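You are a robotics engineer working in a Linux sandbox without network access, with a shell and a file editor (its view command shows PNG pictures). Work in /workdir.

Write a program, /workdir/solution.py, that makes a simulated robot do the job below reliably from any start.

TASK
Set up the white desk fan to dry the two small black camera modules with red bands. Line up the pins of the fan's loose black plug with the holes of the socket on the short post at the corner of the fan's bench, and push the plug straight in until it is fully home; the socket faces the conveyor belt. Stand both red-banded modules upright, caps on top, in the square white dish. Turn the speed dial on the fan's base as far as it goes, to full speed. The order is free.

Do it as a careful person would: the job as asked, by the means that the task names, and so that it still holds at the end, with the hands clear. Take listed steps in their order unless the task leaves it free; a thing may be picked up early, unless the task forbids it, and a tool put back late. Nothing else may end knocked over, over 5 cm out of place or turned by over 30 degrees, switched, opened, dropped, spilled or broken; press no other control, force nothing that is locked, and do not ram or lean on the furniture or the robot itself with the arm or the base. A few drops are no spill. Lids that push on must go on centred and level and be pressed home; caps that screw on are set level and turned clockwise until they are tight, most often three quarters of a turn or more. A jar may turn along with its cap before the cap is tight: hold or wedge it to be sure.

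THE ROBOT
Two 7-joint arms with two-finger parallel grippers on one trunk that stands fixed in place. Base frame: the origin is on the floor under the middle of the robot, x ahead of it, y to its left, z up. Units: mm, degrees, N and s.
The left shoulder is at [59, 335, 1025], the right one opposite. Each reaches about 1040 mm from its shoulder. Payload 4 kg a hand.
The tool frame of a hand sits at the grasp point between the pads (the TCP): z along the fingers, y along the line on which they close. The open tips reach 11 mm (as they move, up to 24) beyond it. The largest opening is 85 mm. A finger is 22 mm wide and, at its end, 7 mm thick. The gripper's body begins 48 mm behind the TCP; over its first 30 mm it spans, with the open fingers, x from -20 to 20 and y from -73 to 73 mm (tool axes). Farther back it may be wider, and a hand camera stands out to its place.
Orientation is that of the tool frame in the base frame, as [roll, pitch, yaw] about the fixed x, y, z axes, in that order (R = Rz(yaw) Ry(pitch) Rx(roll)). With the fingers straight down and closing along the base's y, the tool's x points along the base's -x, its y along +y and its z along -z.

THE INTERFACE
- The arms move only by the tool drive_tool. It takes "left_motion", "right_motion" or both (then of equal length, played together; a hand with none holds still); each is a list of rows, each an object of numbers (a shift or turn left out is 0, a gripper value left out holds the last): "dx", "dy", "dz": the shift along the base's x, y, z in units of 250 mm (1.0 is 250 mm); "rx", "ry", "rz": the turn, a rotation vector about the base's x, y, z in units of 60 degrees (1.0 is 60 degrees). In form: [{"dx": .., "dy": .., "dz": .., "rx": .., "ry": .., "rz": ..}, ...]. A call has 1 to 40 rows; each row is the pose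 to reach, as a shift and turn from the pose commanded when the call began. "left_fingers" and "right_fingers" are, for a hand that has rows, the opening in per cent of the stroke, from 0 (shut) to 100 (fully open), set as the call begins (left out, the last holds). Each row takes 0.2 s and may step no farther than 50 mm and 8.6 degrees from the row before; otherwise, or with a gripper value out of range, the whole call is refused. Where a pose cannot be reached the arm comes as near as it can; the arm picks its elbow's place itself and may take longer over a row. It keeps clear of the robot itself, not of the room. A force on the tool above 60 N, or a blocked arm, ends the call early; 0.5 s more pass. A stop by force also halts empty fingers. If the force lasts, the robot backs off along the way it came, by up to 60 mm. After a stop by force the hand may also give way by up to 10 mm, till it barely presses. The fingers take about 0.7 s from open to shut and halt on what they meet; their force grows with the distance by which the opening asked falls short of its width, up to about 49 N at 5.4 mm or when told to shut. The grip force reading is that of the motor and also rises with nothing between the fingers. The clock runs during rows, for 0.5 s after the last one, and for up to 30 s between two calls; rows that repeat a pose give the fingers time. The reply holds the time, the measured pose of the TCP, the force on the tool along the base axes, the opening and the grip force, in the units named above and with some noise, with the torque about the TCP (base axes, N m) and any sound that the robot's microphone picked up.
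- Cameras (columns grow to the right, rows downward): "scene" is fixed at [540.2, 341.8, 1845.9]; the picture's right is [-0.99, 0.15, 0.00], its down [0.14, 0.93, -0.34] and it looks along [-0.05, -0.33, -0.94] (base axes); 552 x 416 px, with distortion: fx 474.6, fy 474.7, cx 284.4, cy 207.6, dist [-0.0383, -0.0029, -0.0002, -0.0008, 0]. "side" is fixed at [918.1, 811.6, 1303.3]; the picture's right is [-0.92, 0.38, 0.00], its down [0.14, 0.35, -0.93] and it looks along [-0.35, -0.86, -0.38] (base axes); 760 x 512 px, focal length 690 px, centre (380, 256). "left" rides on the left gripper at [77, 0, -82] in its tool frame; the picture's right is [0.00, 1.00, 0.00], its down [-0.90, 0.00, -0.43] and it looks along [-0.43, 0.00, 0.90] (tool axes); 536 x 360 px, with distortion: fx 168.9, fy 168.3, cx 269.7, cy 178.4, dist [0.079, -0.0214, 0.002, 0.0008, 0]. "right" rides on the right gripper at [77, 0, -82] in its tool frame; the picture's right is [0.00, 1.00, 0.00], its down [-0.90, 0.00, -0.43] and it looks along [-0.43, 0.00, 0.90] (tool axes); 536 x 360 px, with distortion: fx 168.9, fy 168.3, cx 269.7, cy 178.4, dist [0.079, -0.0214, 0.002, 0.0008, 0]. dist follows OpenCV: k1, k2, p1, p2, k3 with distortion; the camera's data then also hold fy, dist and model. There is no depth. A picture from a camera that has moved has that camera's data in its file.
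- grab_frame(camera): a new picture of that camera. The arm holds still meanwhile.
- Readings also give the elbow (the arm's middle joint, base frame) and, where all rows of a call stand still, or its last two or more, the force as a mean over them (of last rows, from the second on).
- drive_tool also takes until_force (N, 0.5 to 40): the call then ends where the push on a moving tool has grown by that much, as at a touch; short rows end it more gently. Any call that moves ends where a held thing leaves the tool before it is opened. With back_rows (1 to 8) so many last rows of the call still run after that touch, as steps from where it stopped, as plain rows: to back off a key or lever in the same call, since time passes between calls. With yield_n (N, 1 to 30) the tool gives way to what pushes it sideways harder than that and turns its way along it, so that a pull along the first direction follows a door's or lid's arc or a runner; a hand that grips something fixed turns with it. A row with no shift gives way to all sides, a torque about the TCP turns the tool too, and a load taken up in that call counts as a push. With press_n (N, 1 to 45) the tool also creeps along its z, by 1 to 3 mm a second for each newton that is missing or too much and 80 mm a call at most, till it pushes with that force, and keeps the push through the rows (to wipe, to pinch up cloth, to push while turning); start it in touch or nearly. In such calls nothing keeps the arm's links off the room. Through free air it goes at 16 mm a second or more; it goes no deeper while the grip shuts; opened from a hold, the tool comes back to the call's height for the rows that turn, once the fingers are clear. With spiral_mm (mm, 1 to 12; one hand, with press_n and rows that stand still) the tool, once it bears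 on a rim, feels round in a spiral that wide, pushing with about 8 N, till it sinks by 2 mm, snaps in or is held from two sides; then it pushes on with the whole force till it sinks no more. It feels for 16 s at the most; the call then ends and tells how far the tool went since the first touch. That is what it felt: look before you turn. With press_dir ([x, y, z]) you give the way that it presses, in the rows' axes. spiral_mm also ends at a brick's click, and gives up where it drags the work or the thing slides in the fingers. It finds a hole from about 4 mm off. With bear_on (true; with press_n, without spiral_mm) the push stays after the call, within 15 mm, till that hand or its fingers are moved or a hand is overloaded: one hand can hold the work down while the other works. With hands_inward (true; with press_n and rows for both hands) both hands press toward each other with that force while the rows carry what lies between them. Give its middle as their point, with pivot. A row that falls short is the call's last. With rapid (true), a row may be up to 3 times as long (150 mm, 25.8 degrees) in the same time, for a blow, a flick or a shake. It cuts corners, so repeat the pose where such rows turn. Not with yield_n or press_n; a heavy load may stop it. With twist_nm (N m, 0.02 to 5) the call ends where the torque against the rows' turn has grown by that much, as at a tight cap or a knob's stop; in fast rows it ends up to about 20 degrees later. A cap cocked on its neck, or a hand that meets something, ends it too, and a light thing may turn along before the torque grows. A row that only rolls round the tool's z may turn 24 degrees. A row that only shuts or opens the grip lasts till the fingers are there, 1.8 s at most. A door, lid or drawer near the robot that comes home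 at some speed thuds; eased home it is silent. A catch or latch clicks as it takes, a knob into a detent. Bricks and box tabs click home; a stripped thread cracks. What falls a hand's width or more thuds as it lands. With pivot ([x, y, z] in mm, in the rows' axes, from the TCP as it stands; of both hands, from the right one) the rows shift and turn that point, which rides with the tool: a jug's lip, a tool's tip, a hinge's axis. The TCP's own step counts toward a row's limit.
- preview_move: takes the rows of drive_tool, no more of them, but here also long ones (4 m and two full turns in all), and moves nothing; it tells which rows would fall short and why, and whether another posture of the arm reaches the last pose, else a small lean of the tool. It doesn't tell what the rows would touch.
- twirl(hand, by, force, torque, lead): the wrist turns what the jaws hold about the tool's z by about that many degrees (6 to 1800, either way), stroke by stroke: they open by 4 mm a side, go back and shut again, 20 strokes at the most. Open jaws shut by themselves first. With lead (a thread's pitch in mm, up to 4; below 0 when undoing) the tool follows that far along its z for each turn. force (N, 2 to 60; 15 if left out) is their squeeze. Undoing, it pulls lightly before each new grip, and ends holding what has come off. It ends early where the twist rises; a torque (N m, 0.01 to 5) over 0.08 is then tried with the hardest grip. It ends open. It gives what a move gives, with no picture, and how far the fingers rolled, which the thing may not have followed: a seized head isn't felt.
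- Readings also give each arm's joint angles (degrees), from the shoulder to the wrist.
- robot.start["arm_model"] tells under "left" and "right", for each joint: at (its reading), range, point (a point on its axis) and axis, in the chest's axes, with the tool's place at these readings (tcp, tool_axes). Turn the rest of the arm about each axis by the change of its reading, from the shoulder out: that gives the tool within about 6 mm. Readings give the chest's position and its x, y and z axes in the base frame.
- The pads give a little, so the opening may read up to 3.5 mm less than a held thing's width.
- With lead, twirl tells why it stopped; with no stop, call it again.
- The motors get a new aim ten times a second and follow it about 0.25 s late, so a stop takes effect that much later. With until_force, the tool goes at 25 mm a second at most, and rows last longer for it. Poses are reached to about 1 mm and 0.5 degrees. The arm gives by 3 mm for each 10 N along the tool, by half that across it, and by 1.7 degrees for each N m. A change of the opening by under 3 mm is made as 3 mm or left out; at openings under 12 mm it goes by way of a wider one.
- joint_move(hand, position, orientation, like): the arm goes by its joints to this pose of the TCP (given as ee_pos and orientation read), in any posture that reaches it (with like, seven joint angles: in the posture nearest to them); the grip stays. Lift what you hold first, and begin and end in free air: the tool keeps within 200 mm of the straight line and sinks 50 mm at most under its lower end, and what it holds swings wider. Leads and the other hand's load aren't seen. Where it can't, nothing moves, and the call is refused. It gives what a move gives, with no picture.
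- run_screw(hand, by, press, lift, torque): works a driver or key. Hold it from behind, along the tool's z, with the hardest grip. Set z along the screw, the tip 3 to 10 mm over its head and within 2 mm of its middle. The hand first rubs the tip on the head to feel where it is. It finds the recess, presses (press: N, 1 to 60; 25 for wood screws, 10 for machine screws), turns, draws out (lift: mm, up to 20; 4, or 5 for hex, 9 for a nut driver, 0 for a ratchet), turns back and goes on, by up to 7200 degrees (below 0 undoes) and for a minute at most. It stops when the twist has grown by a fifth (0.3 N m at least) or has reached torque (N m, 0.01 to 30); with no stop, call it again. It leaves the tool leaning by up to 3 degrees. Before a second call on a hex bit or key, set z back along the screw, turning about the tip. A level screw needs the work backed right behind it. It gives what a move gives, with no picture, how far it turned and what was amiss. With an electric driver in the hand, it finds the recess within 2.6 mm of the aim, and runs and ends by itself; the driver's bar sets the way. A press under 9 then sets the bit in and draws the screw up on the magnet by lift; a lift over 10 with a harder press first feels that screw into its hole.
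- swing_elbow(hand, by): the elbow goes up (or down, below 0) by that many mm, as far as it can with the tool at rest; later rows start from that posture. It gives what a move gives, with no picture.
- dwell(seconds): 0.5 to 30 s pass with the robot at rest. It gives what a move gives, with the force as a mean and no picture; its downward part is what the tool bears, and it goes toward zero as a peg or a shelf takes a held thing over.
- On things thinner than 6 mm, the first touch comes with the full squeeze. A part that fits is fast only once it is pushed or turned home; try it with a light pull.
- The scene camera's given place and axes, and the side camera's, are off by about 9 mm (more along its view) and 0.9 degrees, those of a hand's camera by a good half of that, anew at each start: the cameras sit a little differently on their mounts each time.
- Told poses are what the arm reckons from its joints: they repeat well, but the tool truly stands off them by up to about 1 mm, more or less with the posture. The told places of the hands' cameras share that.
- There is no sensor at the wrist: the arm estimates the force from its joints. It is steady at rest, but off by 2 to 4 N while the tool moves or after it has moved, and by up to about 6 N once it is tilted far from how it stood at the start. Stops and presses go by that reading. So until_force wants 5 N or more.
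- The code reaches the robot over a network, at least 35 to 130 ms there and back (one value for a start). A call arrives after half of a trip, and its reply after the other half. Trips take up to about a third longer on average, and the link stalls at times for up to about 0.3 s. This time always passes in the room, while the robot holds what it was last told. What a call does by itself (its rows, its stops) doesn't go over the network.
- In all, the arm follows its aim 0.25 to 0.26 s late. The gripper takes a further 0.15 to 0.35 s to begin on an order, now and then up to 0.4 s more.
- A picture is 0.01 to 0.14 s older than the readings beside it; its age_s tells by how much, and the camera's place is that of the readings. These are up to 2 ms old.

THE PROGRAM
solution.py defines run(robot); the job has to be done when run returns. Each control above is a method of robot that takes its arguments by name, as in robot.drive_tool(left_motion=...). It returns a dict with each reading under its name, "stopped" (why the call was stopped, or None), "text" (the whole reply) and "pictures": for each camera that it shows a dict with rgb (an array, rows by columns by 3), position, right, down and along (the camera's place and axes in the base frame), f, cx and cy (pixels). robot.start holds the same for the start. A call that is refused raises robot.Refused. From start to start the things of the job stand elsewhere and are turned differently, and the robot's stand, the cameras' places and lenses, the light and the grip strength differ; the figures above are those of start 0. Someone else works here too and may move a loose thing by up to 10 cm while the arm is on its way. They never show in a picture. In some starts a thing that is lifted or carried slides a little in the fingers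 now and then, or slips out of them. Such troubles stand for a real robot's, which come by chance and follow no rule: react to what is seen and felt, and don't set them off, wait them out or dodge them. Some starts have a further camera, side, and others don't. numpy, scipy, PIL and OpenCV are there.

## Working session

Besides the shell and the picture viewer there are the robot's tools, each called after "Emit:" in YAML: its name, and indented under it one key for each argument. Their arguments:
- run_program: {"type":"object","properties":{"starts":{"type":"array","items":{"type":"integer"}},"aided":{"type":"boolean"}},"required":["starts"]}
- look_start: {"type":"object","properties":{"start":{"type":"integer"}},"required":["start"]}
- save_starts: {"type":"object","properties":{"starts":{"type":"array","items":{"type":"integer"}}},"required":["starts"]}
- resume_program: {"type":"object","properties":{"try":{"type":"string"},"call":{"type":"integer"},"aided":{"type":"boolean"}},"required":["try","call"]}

Start 0 reads:
time: 0.0
left_ee_pos: [418.4, 190.8, 1149.9]
left_orientation: [-180.0, 0.1, 180.0]
left_wrist_force: [0.0, 0.0, 0.0]
left_moment: [0.0, 0.0, 0.0]
left_width: 85.1
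left_gripper_force: 0.0
left_joint angles: [-7.0, 12.5, -36.8, 75.9, 7.5, 93.9, 151.3]
left_elbow: [146.0, 347.0, 1436.1]
right_ee_pos: [355.7, -122.4, 1160.4]
right_orientation: [-179.7, 0.0, -179.8]
right_wrist_force: [0.0, 0.0, 0.0]
right_moment: [0.0, 0.0, 0.0]
right_width: 85.1
right_gripper_force: 0.1
right_joint angles: [34.3, 6.7, -0.8, 78.3, 0.3, 95.2, 145.1]
right_elbow: [103.0, -306.9, 1443.1]
chest position: [0.2, -0.2, 1024.9]
chest axes: [[1.0, 0.0, 0.0], [0.0, 1.0, 0.0], [0.0, 0.0, 1.0]]
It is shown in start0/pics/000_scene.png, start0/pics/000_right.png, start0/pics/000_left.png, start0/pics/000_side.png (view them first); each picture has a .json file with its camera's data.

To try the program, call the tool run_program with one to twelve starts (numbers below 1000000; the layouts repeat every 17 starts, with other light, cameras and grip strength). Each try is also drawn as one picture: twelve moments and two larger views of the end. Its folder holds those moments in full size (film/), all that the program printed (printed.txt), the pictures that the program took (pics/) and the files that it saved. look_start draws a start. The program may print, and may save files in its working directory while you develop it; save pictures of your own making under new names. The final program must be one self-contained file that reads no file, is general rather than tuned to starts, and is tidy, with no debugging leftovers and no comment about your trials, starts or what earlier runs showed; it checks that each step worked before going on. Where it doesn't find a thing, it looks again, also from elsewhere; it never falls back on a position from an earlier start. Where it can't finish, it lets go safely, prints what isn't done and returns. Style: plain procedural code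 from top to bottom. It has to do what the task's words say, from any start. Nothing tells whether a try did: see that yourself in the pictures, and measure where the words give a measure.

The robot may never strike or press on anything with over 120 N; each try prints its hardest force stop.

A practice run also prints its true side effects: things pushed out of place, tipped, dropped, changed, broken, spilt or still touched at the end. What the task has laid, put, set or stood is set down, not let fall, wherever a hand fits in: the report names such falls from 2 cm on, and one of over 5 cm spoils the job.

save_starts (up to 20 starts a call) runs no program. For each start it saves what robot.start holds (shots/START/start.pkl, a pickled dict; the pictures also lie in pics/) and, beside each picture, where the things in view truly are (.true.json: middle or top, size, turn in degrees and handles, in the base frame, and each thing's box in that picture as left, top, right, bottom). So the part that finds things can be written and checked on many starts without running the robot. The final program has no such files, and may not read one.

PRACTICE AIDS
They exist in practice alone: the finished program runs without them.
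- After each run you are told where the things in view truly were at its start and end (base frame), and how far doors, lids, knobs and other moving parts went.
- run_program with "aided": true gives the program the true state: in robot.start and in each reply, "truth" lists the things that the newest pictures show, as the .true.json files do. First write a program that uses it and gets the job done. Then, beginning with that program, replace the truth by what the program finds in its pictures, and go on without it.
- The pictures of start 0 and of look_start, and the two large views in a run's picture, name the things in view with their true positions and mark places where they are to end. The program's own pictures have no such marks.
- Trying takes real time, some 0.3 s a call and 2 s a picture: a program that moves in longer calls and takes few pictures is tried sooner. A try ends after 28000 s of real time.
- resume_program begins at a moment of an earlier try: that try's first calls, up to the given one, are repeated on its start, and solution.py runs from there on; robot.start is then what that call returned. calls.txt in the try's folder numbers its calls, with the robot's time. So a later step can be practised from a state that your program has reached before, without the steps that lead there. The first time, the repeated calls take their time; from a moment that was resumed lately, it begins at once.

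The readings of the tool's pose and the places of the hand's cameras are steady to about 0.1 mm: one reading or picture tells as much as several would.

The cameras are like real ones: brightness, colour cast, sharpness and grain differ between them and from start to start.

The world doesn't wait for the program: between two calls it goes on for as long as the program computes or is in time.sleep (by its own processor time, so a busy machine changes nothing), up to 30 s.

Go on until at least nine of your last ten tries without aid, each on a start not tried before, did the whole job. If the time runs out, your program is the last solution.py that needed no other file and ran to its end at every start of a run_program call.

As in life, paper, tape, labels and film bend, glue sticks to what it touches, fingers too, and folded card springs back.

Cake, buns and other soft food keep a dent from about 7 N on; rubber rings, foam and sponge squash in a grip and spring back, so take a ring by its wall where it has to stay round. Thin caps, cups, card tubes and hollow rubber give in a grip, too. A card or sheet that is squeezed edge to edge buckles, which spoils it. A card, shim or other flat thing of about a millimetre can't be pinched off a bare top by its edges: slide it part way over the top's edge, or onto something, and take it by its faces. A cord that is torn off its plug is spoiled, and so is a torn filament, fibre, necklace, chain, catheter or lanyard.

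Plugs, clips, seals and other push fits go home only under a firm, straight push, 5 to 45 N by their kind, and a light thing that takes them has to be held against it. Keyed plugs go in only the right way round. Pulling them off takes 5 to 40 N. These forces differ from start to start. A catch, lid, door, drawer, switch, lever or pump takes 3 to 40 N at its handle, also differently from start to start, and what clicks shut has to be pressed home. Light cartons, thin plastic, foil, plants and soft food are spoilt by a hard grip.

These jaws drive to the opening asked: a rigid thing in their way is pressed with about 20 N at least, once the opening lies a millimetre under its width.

```bash
cd /workdir; ls -laR . | head -50; cat start0/pics/*.json; nproc; free -g; python3 -c "import cv2, scipy, numpy; print(cv2.__version__, scipy.__version__, numpy.__version__)"; pip list 2>/dev/null
```

```text
.:
total 16
drwxr-xr-x  4 agent agent 4096 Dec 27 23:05 .
drwxr-xr-x 22 root  root  4096 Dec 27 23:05 ..
drwxr-xr-x  2 agent agent 4096 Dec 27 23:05 pics
drwxr-xr-x  3 agent agent 4096 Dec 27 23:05 start0

./pics:
total 8
drwxr-xr-x 2 agent agent 4096 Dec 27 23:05 .
drwxr-xr-x 4 agent agent 4096 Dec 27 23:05 ..

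./start0:
total 12
drwxr-xr-x 3 agent agent 4096 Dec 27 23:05 .
drwxr-xr-x 4 agent agent 4096 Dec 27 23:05 ..
drwxr-xr-x 2 agent agent 4096 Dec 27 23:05 pics

./start0/pics:
total 1468
drwxr-xr-x 2 agent agent   4096 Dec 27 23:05 .
drwxr-xr-x 3 agent agent   4096 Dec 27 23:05 ..
-rw-r--r-- 1 agent agent    271 Jan  1  1970 000_left.json
-rw-r--r-- 1 agent agent 239951 Jan  1  1970 000_left.png
-rw-r--r-- 1 agent agent    271 Jan  1  1970 000_right.json
-rw-r--r-- 1 agent agent 277497 Jan  1  1970 000_right.png
-rw-r--r-- 1 agent agent    277 Jan  1  1970 000_scene.json
-rw-r--r-- 1 agent agent 351241 Jan  1  1970 000_scene.png
-rw-r--r-- 1 agent agent    195 Jan  1  1970 000_side.json
-rw-r--r-- 1 agent agent 605793 Jan  1  1970 000_side.png
{"position": [341.9, 190.6, 1231.7], "right": [0.0009, 1.0, -0.0007], "down": [0.9017, -0.0005, 0.4324], "along": [0.4324, -0.0009, -0.9017], "f": 168.9, "cx": 269.7, "cy": 178.4, "fy": 168.3, "dist": [0.079, -0.0214, 0.002, 0.0008, 0], "model": "radial", "age_s": 0.103}{"position": [278.7, -122.0, 1242.5], "right": [-0.0025, 1.0, -0.004], "down": [0.9025, 0.0039, 0.4308], "along": [0.4307, -0.0025, -0.9024], "f": 168.9, "cx": 269.7, "cy": 178.4, "fy": 168.3, "dist": [0.079, -0.0214, 0.002, 0.0008, 0], "model": "radial", "age_s": 0.109}{"position": [540.2, 341.8, 1845.9], "right": [-0.9892, 0.1468, 0.0], "down": [0.1383, 0.9316, -0.3361], "along": [-0.0493, -0.3324, -0.9418], "f": 474.6, "cx": 284.4, "cy": 207.6, "fy": 474.7, "dist": [-0.0383, -0.0029, -0.0002, -0.0008, 0], "model": "radial", "age_s": 0.097}{"position": [918.1, 811.6, 1303.3], "right": [-0.9245, 0.3813, 0.0], "down": [0.1439, 0.3488, -0.9261], "along": [-0.3531, -0.8561, -0.3773], "f": 689.9, "cx": 380.0, "cy": 256.0, "age_s": 0.11}2
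               total        used        free      shared  buff/cache   available
Mem:               3           0           3           0           0           3
Swap:              0           0           0
4.12.0 1.16.1 2.3.5
```

View /workdir/start0/pics/000_scene.png

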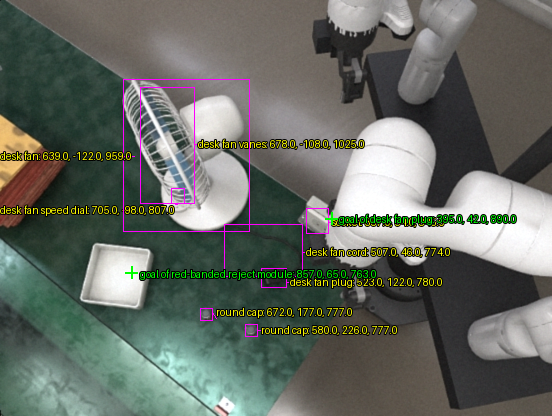

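View /workdir/start0/pics/000_side.png

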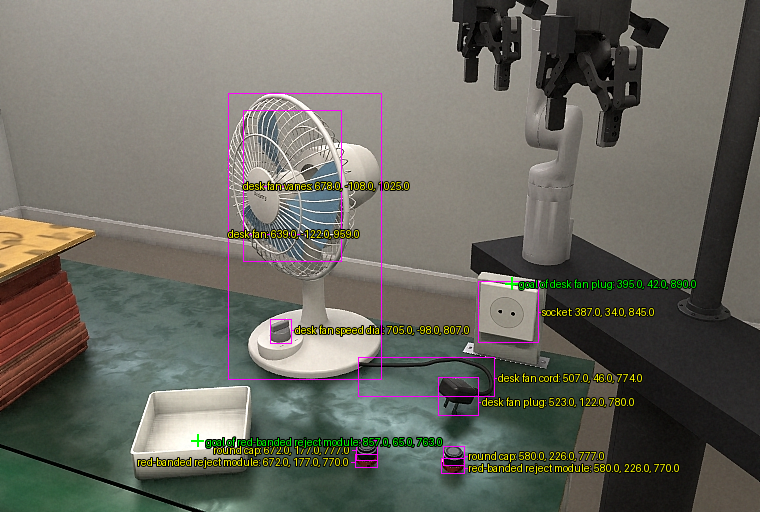

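View /workdir/start0/pics/000_left.png

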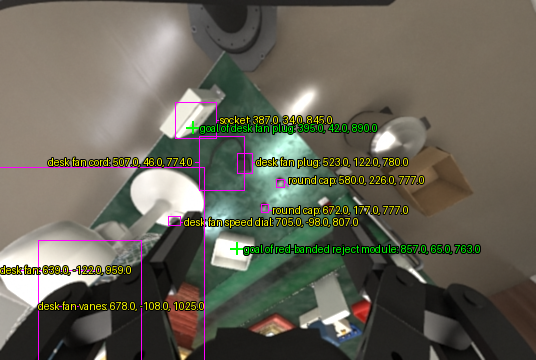

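View /workdir/start0/pics/000_right.png

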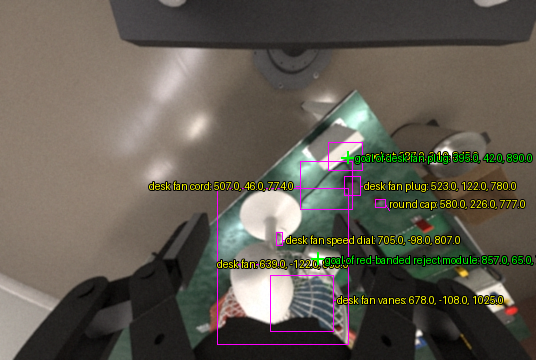

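Emit:
save_starts:
  starts: [0,1,2,3,4,5,6,7,8,9,10,11,12,13,14,15,16]

```text
shots/0: start.pkl, pics/000_scene.true.json, pics/000_right.true.json, pics/000_left.true.json, pics/000_side.true.json
shots/1: start.pkl, pics/000_scene.true.json, pics/000_right.true.json, pics/000_left.true.json, pics/000_side.true.json
shots/2: start.pkl, pics/000_scene.true.json, pics/000_right.true.json, pics/000_left.true.json, pics/000_side.true.json
shots/3: start.pkl, pics/000_scene.true.json, pics/000_right.true.json, pics/000_left.true.json, pics/000_side.true.json
shots/4: start.pkl, pics/000_scene.true.json, pics/000_right.true.json, pics/000_left.true.json, pics/000_side.true.json
shots/5: start.pkl, pics/000_scene.true.json, pics/000_right.true.json, pics/000_left.true.json, pics/000_side.true.json
shots/6: start.pkl, pics/000_scene.true.json, pics/000_right.true.json, pics/000_left.true.json, pics/000_side.true.json
shots/7: start.pkl, pics/000_scene.true.json, pics/000_right.true.json, pics/000_left.true.json, pics/000_side.true.json
shots/8: start.pkl, pics/000_scene.true.json, pics/000_right.true.json, pics/000_left.true.json, pics/000_side.true.json
shots/9: start.pkl, pics/000_scene.true.json, pics/000_right.true.json, pics/000_left.true.json, pics/000_side.true.json
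shots/10: start.pkl, pics/000_scene.true.json, pics/000_right.true.json, pics/000_left.true.json, pics/000_side.true.json
shots/11: start.pkl, pics/000_scene.true.json, pics/000_right.true.json, pics/000_left.true.json, pics/000_side.true.json
shots/12: start.pkl, pics/000_scene.true.json, pics/000_right.true.json, pics/000_left.true.json, pics/000_side.true.json
shots/13: start.pkl, pics/000_scene.true.json, pics/000_right.true.json, pics/000_left.true.json, pics/000_side.true.json
shots/14: start.pkl, pics/000_scene.true.json, pics/000_right.true.json, pics/000_left.true.json, pics/000_side.true.json
shots/15: start.pkl, pics/000_scene.true.json, pics/000_right.true.json, pics/000_left.true.json, pics/000_side.true.json
shots/16: start.pkl, pics/000_scene.true.json, pics/000_right.true.json, pics/000_left.true.json, pics/000_side.true.json
```

```bash
cd /workdir; ls shots/0 shots/0/pics; cat shots/0/pics/000_side.true.json; echo; python3 -c "
import pickle
d=pickle.load(open('shots/0/start.pkl','rb'))
for k,v in d.items():
    if k=='pictures':
        for c,p in v.items(): print(c,{a:(b if a!='rgb' else b.shape) for a,b in p.items()})
    else: print(k,':',v)
"
```

```text
shots/0:
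pics
start.pkl

shots/0/pics:
000_left.json
000_left.png
000_left.true.json
000_right.json
000_right.png
000_right.true.json
000_scene.json
000_scene.png
000_scene.true.json
000_side.json
000_side.png
000_side.true.json
{"time_s": 0.0, "things": [{"name": "desk fan plug", "centre": [523.0, 122.0, 780.0], "size": [36.0, 40.0, 43.0], "yaw": -83.0, "tilt": 24, "foot_top_z": [752.0, 808.0], "box": [438, 377, 478, 415]}, {"name": "socket", "centre": [387.0, 34.0, 845.0], "size": [84.0, 84.0, 22.0], "yaw": 135.0, "tilt": 90, "foot_top_z": [803.0, 887.0], "box": [478, 281, 538, 342]}, {"name": "red-banded reject module", "centre": [672.0, 177.0, 770.0], "size": [25.0, 25.0, 20.0], "yaw": 135.0, "tilt": 0, "foot_top_z": [760.0, 780.0], "box": [355, 454, 377, 467]}, {"name": "weighing dish", "top": [857.0, 65.0, 763.0], "size": [118.0, 118.0], "yaw": 74.0}, {"name": "red-banded reject module", "centre": [580.0, 226.0, 770.0], "size": [25.0, 25.0, 20.0], "yaw": 135.0, "tilt": 0, "foot_top_z": [760.0, 780.0], "box": [441, 458, 464, 473]}, {"name": "desk fan speed dial", "centre": [705.0, -98.0, 807.0], "handles": [[705.0, -98.0, 806.0]], "moves": "turns", "axis": [0.0, 0.0, -1.0], "pivot": [705.0, -98.0, 796.0], "now": 0.0, "shut_open": [0.0, 120.0], "box": [270, 319, 291, 343]}, {"name": "desk fan vanes", "centre": [678.0, -108.0, 1025.0], "moves": "turns", "axis": [-0.94, -0.34, 0.0], "pivot": [653.0, -117.0, 1025.0], "now": -0.0, "shut_open": [0.0, 180.0], "box": [243, 110, 341, 261]}, {"name": "round cap", "centre": [580.0, 226.0, 777.0], "size": [24.0, 24.0, 11.0], "yaw": 135.0, "tilt": 0, "foot_top_z": [771.0, 782.0], "box": [443, 446, 464, 465]}, {"name": "desk fan", "centre": [639.0, -122.0, 959.0], "size": [268.0, 220.0, 399.0], "yaw": 110.0, "tilt": 0, "foot_top_z": [760.0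, 1159.0], "handles": [[643.0, -120.0, 897.0]], "box": [228, 93, 381, 379]}, {"name": "desk fan cord", "centre": [507.0, 46.0, 774.0], "corners": [[600.0, -20.0, 769.0], [607.0, -21.0, 771.0], [485.0, 120.0, 774.0], [447.0, 90.0, 772.0]], "top_z": 786.0, "box": [358, 357, 494, 396]}, {"name": "round cap", "centre": [672.0, 177.0, 777.0], "size": [24.0, 24.0, 11.0], "yaw": 135.0, "tilt": 0, "foot_top_z": [771.0, 782.0], "box": [356, 440, 377, 460]}]}
stopped : None
text : time: 0.0
left_ee_pos: [418.4, 190.8, 1149.9]
left_orientation: [-180.0, 0.1, 180.0]
left_wrist_force: [0.0, 0.0, 0.0]
left_moment: [0.0, 0.0, 0.0]
left_width: 85.1
left_gripper_force: 0.0
left_joint angles: [-7.0, 12.5, -36.8, 75.9, 7.5, 93.9, 151.3]
left_elbow: [146.0, 347.0, 1436.1]
right_ee_pos: [355.7, -122.4, 1160.4]
right_orientation: [-179.7, 0.0, -179.8]
right_wrist_force: [0.0, 0.0, 0.0]
right_moment: [0.0, 0.0, 0.0]
right_width: 85.1
right_gripper_force: 0.1
right_joint angles: [34.3, 6.7, -0.8, 78.3, 0.3, 95.2, 145.1]
right_elbow: [103.0, -306.9, 1443.1]
chest position: [0.2, -0.2, 1024.9]
chest axes: [[1.0, 0.0, 0.0], [0.0, 1.0, 0.0], [0.0, 0.0, 1.0]]
time : 0.0
left_ee_pos : [418.4, 190.8, 1149.9]
left_orientation : [-180.0, 0.1, 180.0]
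left_wrist_force : [0.0, 0.0, 0.0]
left_moment : [0.0, 0.0, 0.0]
left_width : 85.1
left_gripper_force : 0.0
left_joint angles : [-7.0, 12.5, -36.8, 75.9, 7.5, 93.9, 151.3]
left_elbow : [146.0, 347.0, 1436.1]
right_ee_pos : [355.7, -122.4, 1160.4]
right_orientation : [-179.7, 0.0, -179.8]
right_wrist_force : [0.0, 0.0, 0.0]
right_moment : [0.0, 0.0, 0.0]
right_width : 85.1
right_gripper_force : 0.1
right_joint angles : [34.3, 6.7, -0.8, 78.3, 0.3, 95.2, 145.1]
right_elbow : [103.0, -306.9, 1443.1]
chest position : [0.2, -0.2, 1024.9]
chest axes : [[1.0, 0.0, 0.0], [0.0, 1.0, 0.0], [0.0, 0.0, 1.0]]
scene {'position': array([ 540.2,  341.8, 1845.9]), 'right': array([-0.9892,  0.1468,  0.    ]), 'down': array([ 0.1383,  0.9316, -0.3361]), 'along': array([-0.0493, -0.3324, -0.9418]), 'f': 474.6, 'cx': 284.4, 'cy': 207.6, 'fy': 474.7, 'dist': array([-0.0383, -0.0029, -0.0002, -0.0008,  0.    ]), 'model': 'radial', 'age_s': 0.097, 'rgb': (416, 552, 3)}
right {'position': array([ 278.7, -122. , 1242.5]), 'right': array([-0.0025,  1.    , -0.004 ]), 'down': array([0.9025, 0.0039, 0.4308]), 'along': array([ 0.4307, -0.0025, -0.9024]), 'f': 168.9, 'cx': 269.7, 'cy': 178.4, 'fy': 168.3, 'dist': array([ 0.079 , -0.0214,  0.002 ,  0.0008,  0.    ]), 'model': 'radial', 'age_s': 0.109, 'rgb': (360, 536, 3)}
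left {'position': array([ 341.9,  190.6, 1231.7]), 'right': array([ 9.e-04,  1.e+00, -7.e-04]), 'down': array([ 9.017e-01, -5.000e-04,  4.324e-01]), 'along': array([ 4.324e-01, -9.000e-04, -9.017e-01]), 'f': 168.9, 'cx': 269.7, 'cy': 178.4, 'fy': 168.3, 'dist': array([ 0.079 , -0.0214,  0.002 ,  0.0008,  0.    ]), 'model': 'radial', 'age_s': 0.103, 'rgb': (360, 536, 3)}
side {'position': array([ 918.1,  811.6, 1303.3]), 'right': array([-0.9245,  0.3813,  0.    ]), 'down': array([ 0.1439,  0.3488, -0.9261]), 'along': array([-0.3531, -0.8561, -0.3773]), 'f': 689.9, 'cx': 380.0, 'cy': 256.0, 'age_s': 0.11, 'rgb': (512, 760, 3)}
arm_model : {'left': {'at': [-6.97, 12.51, -36.81, 75.86, 7.48, 93.93, 151.32], 'range': [[-175.0, 175.0], [-126.0, 126.0], [-175.0, 175.0], [2.0, 145.0], [-175.0, 175.0], [-117.0, 117.0], [-175.0, 175.0]], 'point': [[60.0, 330.0, -128.4], [59.3, 335.3, 0.0], [103.8, 347.2, 205.4], [146.0, 347.2, 411.6], [325.4, 242.0, 427.1], [418.0, 191.2, 434.5], [418.2, 190.9, 267.1]], 'axis': [[0.0, 0.0, -1.0], [-0.1213, 0.9926, 0.0], [0.2151, 0.0263, 0.9762], [0.4834, 0.8657, -0.1298], [0.8754, -0.4783, 0.0703], [0.4795, 0.8776, 0.0], [0.0016, -0.0009, -1.0]], 'slides': [False, False, False, False, False, False, False], 'tcp': [418.4, 190.8, 125.0], 'tool_axes': [[-1.0, -0.0005, -0.0016], [-0.0005, 1.0, -0.0009], [0.0016, -0.0009, -1.0]]}, 'right': {'at': [34.31, 6.7, -0.84, 78.3, 0.3, 95.17, 145.11], 'range': [[-175.0, 175.0], [-126.0, 126.0], [-175.0, 175.0], [2.0, 145.0], [-175.0, 175.0], [-117.0, 117.0], [-175.0, 175.0]], 'point': [[60.0, -330.0, -128.4], [63.0, -334.4, 0.0], [86.9, -325.9, 208.9], [103.5, -306.8, 417.9], [269.6, -182.1, 436.1], [355.8, -121.2, 445.3], [355.6, -121.8, 277.9]], 'axis': [[0.0, 0.0, 1.0], [-0.5637, 0.826, 0.0], [-0.0964, -0.0658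, -0.9932], [-0.5757, 0.8176, 0.0017], [-0.8146, -0.5734, -0.0872], [-0.5754, 0.8179, -0.0034], [0.0004, 0.0045, 1.0]], 'slides': [False, False, False, False, False, False, False], 'tcp': [355.6, -122.4, 135.8], 'tool_axes': [[-1.0, -0.0041, 0.0004], [-0.0041, 1.0, -0.0045], [-0.0004, -0.0045, -1.0]]}}
```

```bash
cd /workdir; cat > summ.py <<'E'
import json,glob,pickle,sys
for s in range(17):
    T={}
    for f in glob.glob(f'shots/{s}/pics/*.true.json'):
        for t in json.load(open(f))['things']:
            T[(t['name'],tuple(t.get('centre',t.get('top'))))]=t
    d=pickle.load(open(f'shots/{s}/start.pkl','rb'))
    print('==',s,list(d['pictures']),d['left_ee_pos'],d['right_ee_pos'],d['pictures']['scene']['position'],d['chest position'])
    for k in sorted(T):
        t=T[k]
        if k[0] in('round cap','desk fan vanes'):continue
        print('   ',k[0],k[1],t.get('size'),'yaw',t.get('yaw'),'tilt',t.get('tilt'),t.get('foot_top_z'),t.get('shut_open',''),t.get('now',''), t.get('corners',''))
E
python3 summ.py
```

```text
== 0 ['scene', 'right', 'left', 'side'] [418.4, 190.8, 1149.9] [355.7, -122.4, 1160.4] [ 540.2  341.8 1845.9] [0.2, -0.2, 1024.9]
    desk fan (639.0, -122.0, 959.0) [268.0, 220.0, 399.0] yaw 110.0 tilt 0 [760.0, 1159.0]   
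    desk fan cord (507.0, 46.0, 774.0) None yaw None tilt None None   [[600.0, -20.0, 769.0], [607.0, -21.0, 771.0], [485.0, 120.0, 774.0], [447.0, 90.0, 772.0]]
    desk fan plug (523.0, 122.0, 780.0) [36.0, 40.0, 43.0] yaw -83.0 tilt 24 [752.0, 808.0]   
    desk fan speed dial (705.0, -98.0, 807.0) None yaw None tilt None None [0.0, 120.0] 0.0 
    red-banded reject module (580.0, 226.0, 770.0) [25.0, 25.0, 20.0] yaw 135.0 tilt 0 [760.0, 780.0]   
    red-banded reject module (672.0, 177.0, 770.0) [25.0, 25.0, 20.0] yaw 135.0 tilt 0 [760.0, 780.0]   
    socket (387.0, 34.0, 845.0) [84.0, 84.0, 22.0] yaw 135.0 tilt 90 [803.0, 887.0]   
    weighing dish (857.0, 65.0, 763.0) [118.0, 118.0] yaw 74.0 tilt None None   
== 1 ['scene', 'right', 'left', 'side'] [419.9, 186.4, 1103.9] [435.5, -146.6, 1127.0] [ 560.5  108.6 1915.1] [-0.0, 0.1, 1024.8]
    desk fan (604.0, -157.0, 959.0) [268.0, 220.0, 399.0] yaw 110.0 tilt 0 [760.0, 1159.0]   
    desk fan cord (549.0, 47.0, 768.0) None yaw None tilt None None   [[545.0, -50.0, 764.0], [572.0, -56.0, 771.0], [548.0, 127.0, 770.0], [502.0, 132.0, 787.0]]
    desk fan plug (471.0, 127.0, 781.0) [36.0, 40.0, 43.0] yaw 100.0 tilt 11 [756.0, 806.0]   
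    desk fan speed dial (669.0, -133.0, 807.0) None yaw None tilt None None [0.0, 120.0] 0.0 
    red-banded reject module (544.0, 191.0, 770.0) [25.0, 25.0, 20.0] yaw 135.0 tilt 0 [760.0, 780.0]   
    red-banded reject module (636.0, 141.0, 770.0) [25.0, 25.0, 20.0] yaw 135.0 tilt 0 [760.0, 780.0]   
    socket (352.0, -1.0, 845.0) [84.0, 84.0, 22.0] yaw 135.0 tilt 90 [803.0, 887.0]   
    weighing dish (863.0, 15.0, 763.0) [118.0, 118.0] yaw 87.0 tilt None None   
== 2 ['scene', 'right', 'left', 'side'] [344.4, 151.0, 1178.2] [351.0, -134.2, 1174.9] [ 528.2  408.3 2167.6] [0.1, 0.1, 1024.9]
    desk fan (674.0, -157.0, 959.0) [268.0, 220.0, 399.0] yaw 110.0 tilt 0 [760.0, 1159.0]   
    desk fan plug (567.0, 129.0, 781.0) [36.0, 40.0, 43.0] yaw -47.0 tilt 11 [756.0, 806.0]   
    desk fan speed dial (740.0, -133.0, 807.0) None yaw None tilt None None [0.0, 120.0] 0.0 
    red-banded reject module (615.0, 191.0, 770.0) [25.0, 25.0, 20.0] yaw 135.0 tilt 0 [760.0, 780.0]   
    red-banded reject module (707.0, 141.0, 770.0) [25.0, 25.0, 20.0] yaw 135.0 tilt 0 [760.0, 780.0]   
    socket (423.0, -1.0, 845.0) [84.0, 84.0, 22.0] yaw 135.0 tilt 90 [803.0, 887.0]   
    weighing dish (855.0, 32.0, 763.0) [118.0, 118.0] yaw 0.0 tilt None None   
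== 3 ['scene', 'right', 'left', 'side'] [426.6, 172.4, 1125.1] [444.0, -118.8, 1124.5] [ 679.6 -137.4 2230.6] [-0.0, 0.0, 1024.7]
    desk fan (604.0, -157.0, 959.0) [268.0, 220.0, 399.0] yaw 110.0 tilt 0 [760.0, 1159.0]   
    desk fan cord (482.0, 28.0, 773.0) None yaw None tilt None None   [[565.0, -56.0, 769.0], [572.0, -56.0, 771.0], [458.0, 108.0, 771.0], [424.0, 91.0, 765.0]]
    desk fan plug (494.0, 99.0, 779.0) [36.0, 40.0, 43.0] yaw -100.0 tilt 28 [751.0, 808.0]   
    desk fan speed dial (669.0, -133.0, 807.0) None yaw None tilt None None [0.0, 120.0] 0.0 
    red-banded reject module (544.0, 191.0, 770.0) [25.0, 25.0, 20.0] yaw 135.0 tilt 0 [760.0, 780.0]   
    red-banded reject module (636.0, 141.0, 770.0) [25.0, 25.0, 20.0] yaw 135.0 tilt 0 [760.0, 780.0]   
    socket (352.0, -1.0, 845.0) [84.0, 84.0, 22.0] yaw 135.0 tilt 90 [803.0, 887.0]   
    weighing dish (830.0, 6.0, 763.0) [118.0, 118.0] yaw 118.0 tilt None None   
== 4 ['scene', 'right', 'left', 'side'] [414.3, 199.6, 1140.8] [339.7, -162.4, 1185.0] [ 579.8   70.4 2266.7] [0.0, 0.0, 1024.7]
    desk fan (604.0, -157.0, 959.0) [268.0, 220.0, 399.0] yaw 110.0 tilt 0 [760.0, 1159.0]   
    desk fan plug (724.0, 90.0, 778.0) [36.0, 40.0, 43.0] yaw -159.0 tilt 33 [750.0, 807.0]   
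    desk fan speed dial (669.0, -133.0, 807.0) None yaw None tilt None None [0.0, 120.0] 0.0 
    red-banded reject module (544.0, 191.0, 770.0) [25.0, 25.0, 20.0] yaw 135.0 tilt 0 [760.0, 780.0]   
    red-banded reject module (636.0, 141.0, 770.0) [25.0, 25.0, 20.0] yaw 135.0 tilt 0 [760.0, 780.0]   
    socket (352.0, -1.0, 845.0) [84.0, 84.0, 22.0] yaw 135.0 tilt 90 [803.0, 887.0]   
    weighing dish (882.0, -59.0, 763.0) [118.0, 118.0] yaw -152.0 tilt None None   
== 5 ['scene', 'right', 'left', 'side'] [403.6, 220.5, 1163.1] [344.9, -150.6, 1197.0] [ 726.4 -121.2 1860.7] [0.1, 0.1, 1024.8]
    desk fan plug (561.0, 105.0, 781.0) [36.0, 40.0, 43.0] yaw 113.0 tilt 14 [755.0, 807.0]   
    desk fan speed dial (740.0, -133.0, 807.0) None yaw None tilt None None [0.0, 120.0] 0.0 
    red-banded reject module (615.0, 191.0, 770.0) [25.0, 25.0, 20.0] yaw 135.0 tilt 0 [760.0, 780.0]   
    red-banded reject module (707.0, 141.0, 770.0) [25.0, 25.0, 20.0] yaw 135.0 tilt 0 [760.0, 780.0]   
    socket (423.0, -1.0, 845.0) [84.0, 84.0, 22.0] yaw 135.0 tilt 90 [803.0, 887.0]   
    weighing dish (856.0, 97.0, 763.0) [118.0, 118.0] yaw -97.0 tilt None None   
== 6 ['scene', 'right', 'left', 'side'] [418.3, 190.4, 1132.7] [413.0, -203.1, 1166.3] [ 539.5  248.3 1887.7] [-0.0, -0.1, 1024.8]
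    desk fan (604.0, -157.0, 959.0) [268.0, 220.0, 399.0] yaw 110.0 tilt 0 [760.0, 1159.0]   
    desk fan cord (540.0, 37.0, 769.0) None yaw None tilt None None   [[532.0, -46.0, 763.0], [572.0, -56.0, 771.0], [556.0, 116.0, 773.0], [513.0, 134.0, 789.0]]
    desk fan plug (482.0, 138.0, 781.0) [36.0, 40.0, 43.0] yaw 82.0 tilt 7 [757.0, 805.0]   
    desk fan speed dial (669.0, -133.0, 807.0) None yaw None tilt None None [0.0, 120.0] 0.0 
    red-banded reject module (544.0, 191.0, 770.0) [25.0, 25.0, 20.0] yaw 135.0 tilt 0 [760.0, 780.0]   
    red-banded reject module (636.0, 141.0, 770.0) [25.0, 25.0, 20.0] yaw 135.0 tilt 0 [760.0, 780.0]   
    socket (352.0, -1.0, 845.0) [84.0, 84.0, 22.0] yaw 135.0 tilt 90 [803.0, 887.0]   
    weighing dish (907.0, -106.0, 763.0) [118.0, 118.0] yaw -119.0 tilt None None   
== 7 ['scene', 'right', 'left', 'side'] [326.5, 186.9, 1197.0] [361.8, -105.2, 1178.8] [ 615.8  101.9 1949. ] [-0.1, -0.0, 1024.8]
    desk fan (639.0, -122.0, 959.0) [268.0, 220.0, 399.0] yaw 110.0 tilt 0 [760.0, 1159.0]   
    desk fan plug (709.0, 100.0, 780.0) [36.0, 40.0, 43.0] yaw 68.0 tilt 19 [754.0, 807.0]   
    desk fan speed dial (705.0, -98.0, 807.0) None yaw None tilt None None [0.0, 120.0] 0.0 
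    red-banded reject module (580.0, 226.0, 770.0) [25.0, 25.0, 20.0] yaw 135.0 tilt 0 [760.0, 780.0]   
    red-banded reject module (672.0, 177.0, 770.0) [25.0, 25.0, 20.0] yaw 135.0 tilt 0 [760.0, 780.0]   
    socket (387.0, 34.0, 845.0) [84.0, 84.0, 22.0] yaw 135.0 tilt 90 [803.0, 887.0]   
    weighing dish (990.0, -17.0, 763.0) [118.0, 118.0] yaw 115.0 tilt None None   
== 8 ['scene', 'right', 'left', 'side'] [425.6, 174.1, 1144.2] [361.1, -106.9, 1148.4] [ 949.1  968.4 1694.6] [-0.1, 0.0, 1024.9]
    desk fan (604.0, -157.0, 959.0) [268.0, 220.0, 399.0] yaw 110.0 tilt 0 [760.0, 1159.0]   
    desk fan cord (551.0, 45.0, 769.0) None yaw None tilt None None   [[540.0, -44.0, 764.0], [572.0, -56.0, 771.0], [576.0, 125.0, 771.0], [535.0, 141.0, 791.0]]
    desk fan plug (507.0, 152.0, 781.0) [36.0, 40.0, 43.0] yaw 69.0 tilt 3 [759.0, 804.0]   
    desk fan speed dial (669.0, -133.0, 807.0) None yaw None tilt None None [0.0, 120.0] 0.0 
    red-banded reject module (544.0, 191.0, 770.0) [25.0, 25.0, 20.0] yaw 135.0 tilt 0 [760.0, 780.0]   
    red-banded reject module (636.0, 141.0, 770.0) [25.0, 25.0, 20.0] yaw 135.0 tilt 0 [760.0, 780.0]   
    socket (352.0, -1.0, 845.0) [84.0, 84.0, 22.0] yaw 135.0 tilt 90 [803.0, 887.0]   
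    weighing dish (826.0, 55.0, 763.0) [118.0, 118.0] yaw 63.0 tilt None None   
== 9 ['scene', 'right', 'left', 'side'] [370.0, 272.8, 1169.2] [437.5, -141.8, 1114.2] [ 706.9 -196.5 1825.1] [0.1, 0.0, 1024.7]
    desk fan (604.0, -87.0, 959.0) [268.0, 220.0, 399.0] yaw 110.0 tilt 0 [760.0, 1159.0]   
    desk fan cord (497.0, 105.0, 774.0) None yaw None tilt None None   [[551.0, 19.0, 767.0], [572.0, 15.0, 771.0], [501.0, 185.0, 774.0], [458.0, 173.0, 767.0]]
    desk fan plug (537.0, 172.0, 780.0) [36.0, 40.0, 43.0] yaw -107.0 tilt 25 [752.0, 808.0]   
    desk fan speed dial (669.0, -63.0, 807.0) None yaw None tilt None None [0.0, 120.0] 0.0 
    red-banded reject module (544.0, 262.0, 770.0) [25.0, 25.0, 20.0] yaw 135.0 tilt 0 [760.0, 780.0]   
    red-banded reject module (636.0, 212.0, 770.0) [25.0, 25.0, 20.0] yaw 135.0 tilt 0 [760.0, 780.0]   
    socket (352.0, 69.0, 845.0) [84.0, 84.0, 22.0] yaw 135.0 tilt 90 [803.0, 887.0]   
    weighing dish (809.0, 74.0, 763.0) [118.0, 118.0] yaw 54.0 tilt None None   
== 10 ['scene', 'right', 'left', 'side'] [352.2, 132.8, 1179.8] [440.4, -132.4, 1108.4] [ 546.3  227.7 1896.8] [0.1, 0.0, 1024.7]
    desk fan (604.0, -157.0, 959.0) [268.0, 220.0, 399.0] yaw 110.0 tilt 0 [760.0, 1159.0]   
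    desk fan cord (602.0, -8.0, 767.0) None yaw None tilt None None   [[544.0, -52.0, 764.0], [680.0, 4.0, 767.0], [680.0, 42.0, 784.0], [535.0, -14.0, 764.0]]
    desk fan plug (667.0, 71.0, 781.0) [36.0, 40.0, 43.0] yaw 24.0 tilt 15 [755.0, 807.0]   
    desk fan speed dial (669.0, -133.0, 807.0) None yaw None tilt None None [0.0, 120.0] 0.0 
    red-banded reject module (544.0, 191.0, 770.0) [25.0, 25.0, 20.0] yaw 135.0 tilt 0 [760.0, 780.0]   
    red-banded reject module (636.0, 141.0, 770.0) [25.0, 25.0, 20.0] yaw 135.0 tilt 0 [760.0, 780.0]   
    socket (352.0, -1.0, 845.0) [84.0, 84.0, 22.0] yaw 135.0 tilt 90 [803.0, 887.0]   
    weighing dish (907.0, -66.0, 763.0) [118.0, 118.0] yaw -155.0 tilt None None   
== 11 ['scene', 'right', 'left', 'side'] [420.4, 185.4, 1114.9] [437.5, -141.9, 1127.7] [ 569.2  126.6 1877.4] [0.0, 0.1, 1024.6]
    desk fan (604.0, -157.0, 959.0) [268.0, 220.0, 399.0] yaw 110.0 tilt 0 [760.0, 1159.0]   
    desk fan cord (537.0, 23.0, 787.0) None yaw None tilt None None   [[540.0, -44.0, 765.0], [572.0, -56.0, 771.0], [564.0, 92.0, 793.0], [514.0, 53.0, 805.0]]
    desk fan plug (563.0, 122.0, 781.0) [36.0, 40.0, 43.0] yaw 2.0 tilt 1 [760.0, 803.0]   
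    desk fan speed dial (669.0, -133.0, 807.0) None yaw None tilt None None [0.0, 120.0] 0.0 
    red-banded reject module (544.0, 191.0, 770.0) [25.0, 25.0, 20.0] yaw 135.0 tilt 0 [760.0, 780.0]   
    red-banded reject module (636.0, 141.0, 770.0) [25.0, 25.0, 20.0] yaw 135.0 tilt 0 [760.0, 780.0]   
    socket (352.0, -1.0, 845.0) [84.0, 84.0, 22.0] yaw 135.0 tilt 90 [803.0, 887.0]   
    weighing dish (784.0, 114.0, 763.0) [118.0, 118.0] yaw -14.0 tilt None None   
== 12 ['scene', 'right', 'left', 'side'] [418.2, 191.0, 1143.8] [353.9, -127.6, 1158.5] [ 713.6 -269.2 1861.4] [0.0, 0.0, 1024.9]
    desk fan (604.0, -157.0, 959.0) [268.0, 220.0, 399.0] yaw 110.0 tilt 0 [760.0, 1159.0]   
    desk fan cord (498.0, 22.0, 771.0) None yaw None tilt None None   [[437.0, 13.0, 785.0], [572.0, -56.0, 771.0], [572.0, -56.0, 771.0], [461.0, 75.0, 779.0]]
    desk fan plug (429.0, -18.0, 781.0) [36.0, 40.0, 43.0] yaw 166.0 tilt 13 [756.0, 806.0]   
    desk fan speed dial (669.0, -133.0, 807.0) None yaw None tilt None None [0.0, 120.0] 0.0 
    red-banded reject module (544.0, 191.0, 770.0) [25.0, 25.0, 20.0] yaw 135.0 tilt 0 [760.0, 780.0]   
    red-banded reject module (636.0, 141.0, 770.0) [25.0, 25.0, 20.0] yaw 135.0 tilt 0 [760.0, 780.0]   
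    socket (352.0, -1.0, 845.0) [84.0, 84.0, 22.0] yaw 135.0 tilt 90 [803.0, 887.0]   
    weighing dish (878.0, -26.0, 763.0) [118.0, 118.0] yaw 143.0 tilt None None   
== 13 ['scene', 'right', 'left', 'side'] [391.7, 240.0, 1155.7] [346.5, -146.9, 1168.5] [ 504.6  391.3 2249.1] [0.2, -0.0, 1024.8]
    desk fan (639.0, -122.0, 959.0) [268.0, 220.0, 399.0] yaw 110.0 tilt 0 [760.0, 1159.0]   
    desk fan cord (547.0, 73.0, 788.0) None yaw None tilt None None   [[587.0, -17.0, 767.0], [607.0, -21.0, 771.0], [549.0, 147.0, 808.0], [516.0, 156.0, 793.0]]
    desk fan plug (487.0, 166.0, 781.0) [36.0, 40.0, 43.0] yaw 70.0 tilt 0 [760.0, 803.0]   
    desk fan speed dial (705.0, -98.0, 807.0) None yaw None tilt None None [0.0, 120.0] 0.0 
    red-banded reject module (580.0, 226.0, 770.0) [25.0, 25.0, 20.0] yaw 135.0 tilt 0 [760.0, 780.0]   
    red-banded reject module (672.0, 177.0, 770.0) [25.0, 25.0, 20.0] yaw 135.0 tilt 0 [760.0, 780.0]   
    socket (387.0, 34.0, 845.0) [84.0, 84.0, 22.0] yaw 135.0 tilt 90 [803.0, 887.0]   
    weighing dish (999.0, -39.0, 763.0) [118.0, 118.0] yaw 121.0 tilt None None   
== 14 ['scene', 'right', 'left', 'side'] [396.9, 231.4, 1121.0] [437.2, -142.7, 1077.1] [ 577.7  298.  2213.7] [-0.1, 0.0, 1024.6]
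    desk fan (639.0, -122.0, 959.0) [268.0, 220.0, 399.0] yaw 110.0 tilt 0 [760.0, 1159.0]   
    desk fan cord (581.0, 59.0, 791.0) None yaw None tilt None None   [[576.0, -7.0, 766.0], [607.0, -21.0, 771.0], [619.0, 92.0, 811.0], [561.0, 90.0, 812.0]]
    desk fan plug (576.0, 137.0, 781.0) [36.0, 40.0, 43.0] yaw 42.0 tilt 1 [760.0, 803.0]   
    desk fan speed dial (705.0, -98.0, 807.0) None yaw None tilt None None [0.0, 120.0] 0.0 
    red-banded reject module (580.0, 226.0, 770.0) [25.0, 25.0, 20.0] yaw 135.0 tilt 0 [760.0, 780.0]   
    red-banded reject module (672.0, 177.0, 770.0) [25.0, 25.0, 20.0] yaw 135.0 tilt 0 [760.0, 780.0]   
    socket (387.0, 34.0, 845.0) [84.0, 84.0, 22.0] yaw 135.0 tilt 90 [803.0, 887.0]   
    weighing dish (856.0, 78.0, 763.0) [118.0, 118.0] yaw -37.0 tilt None None   
== 15 ['scene', 'right', 'left', 'side'] [441.6, 127.5, 1117.4] [345.7, -148.3, 1172.2] [ 624.7  145.5 1846.9] [0.0, -0.1, 1024.8]
    desk fan cord (525.0, -63.0, 780.0) None yaw None tilt None None   [[427.0, 8.0, 792.0], [643.0, -127.0, 771.0], [643.0, -127.0, 771.0], [429.0, 15.0, 791.0]]
    desk fan plug (465.0, 22.0, 781.0) [36.0, 40.0, 43.0] yaw -76.0 tilt 1 [760.0, 803.0]   
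    desk fan speed dial (740.0, -204.0, 807.0) None yaw None tilt None None [0.0, 120.0] 0.0 
    red-banded reject module (615.0, 120.0, 770.0) [25.0, 25.0, 20.0] yaw 135.0 tilt 0 [760.0, 780.0]   
    socket (423.0, -72.0, 845.0) [84.0, 84.0, 22.0] yaw 135.0 tilt 90 [803.0, 887.0]   
    weighing dish (829.0, 52.0, 763.0) [118.0, 118.0] yaw -36.0 tilt None None   
== 16 ['scene', 'right', 'left', 'side'] [334.3, 172.8, 1176.7] [430.8, -160.0, 1139.9] [ 593.2  119.9 2274.2] [0.0, 0.2, 1024.9]
    desk fan (604.0, -157.0, 959.0) [268.0, 220.0, 399.0] yaw 110.0 tilt 0 [760.0, 1159.0]   
    desk fan plug (724.0, 64.0, 781.0) [36.0, 40.0, 43.0] yaw 7.0 tilt 12 [756.0, 806.0]   
    desk fan speed dial (669.0, -133.0, 807.0) None yaw None tilt None None [0.0, 120.0] 0.0 
    red-banded reject module (544.0, 191.0, 770.0) [25.0, 25.0, 20.0] yaw 135.0 tilt 0 [760.0, 780.0]   
    red-banded reject module (636.0, 141.0, 770.0) [25.0, 25.0, 20.0] yaw 135.0 tilt 0 [760.0, 780.0]   
    socket (352.0, -1.0, 845.0) [84.0, 84.0, 22.0] yaw 135.0 tilt 90 [803.0, 887.0]   
    weighing dish (914.0, -26.0, 763.0) [118.0, 118.0] yaw 35.0 tilt None None   
```

```bash
cd /workdir; mkdir -p v; cat > mont.py <<'E'
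import pickle,cv2,numpy as np,sys
def mont(ims,cols):
    h=max(i.shape[0] for i in ims);w=max(i.shape[1] for i in ims)
    rows=(len(ims)+cols-1)//cols
    M=np.zeros((rows*h,cols*w,3),np.uint8)
    for k,i in enumerate(ims): M[k//cols*h:k//cols*h+i.shape[0],k%cols*w:k%cols*w+i.shape[1]]=i
    return M
if __name__=='__main__':
  for cam in ['scene','side','left']:
    for a,b in[(0,9),(9,17)]:
        ims=[]
        for s in range(a,b):
            d=pickle.load(open(f'shots/{s}/start.pkl','rb'))
            if cam in d['pictures']:
                i=d['pictures'][cam]['rgb'][:,:,::-1].copy();cv2.putText(i,str(s),(5,25),0,0.8,(0,255,255),2);ims.append(i)
        cv2.imwrite(f'v/{cam}_{a}.png',mont(ims,3))
E
python3 mont.py
```

```text
(no output)
```

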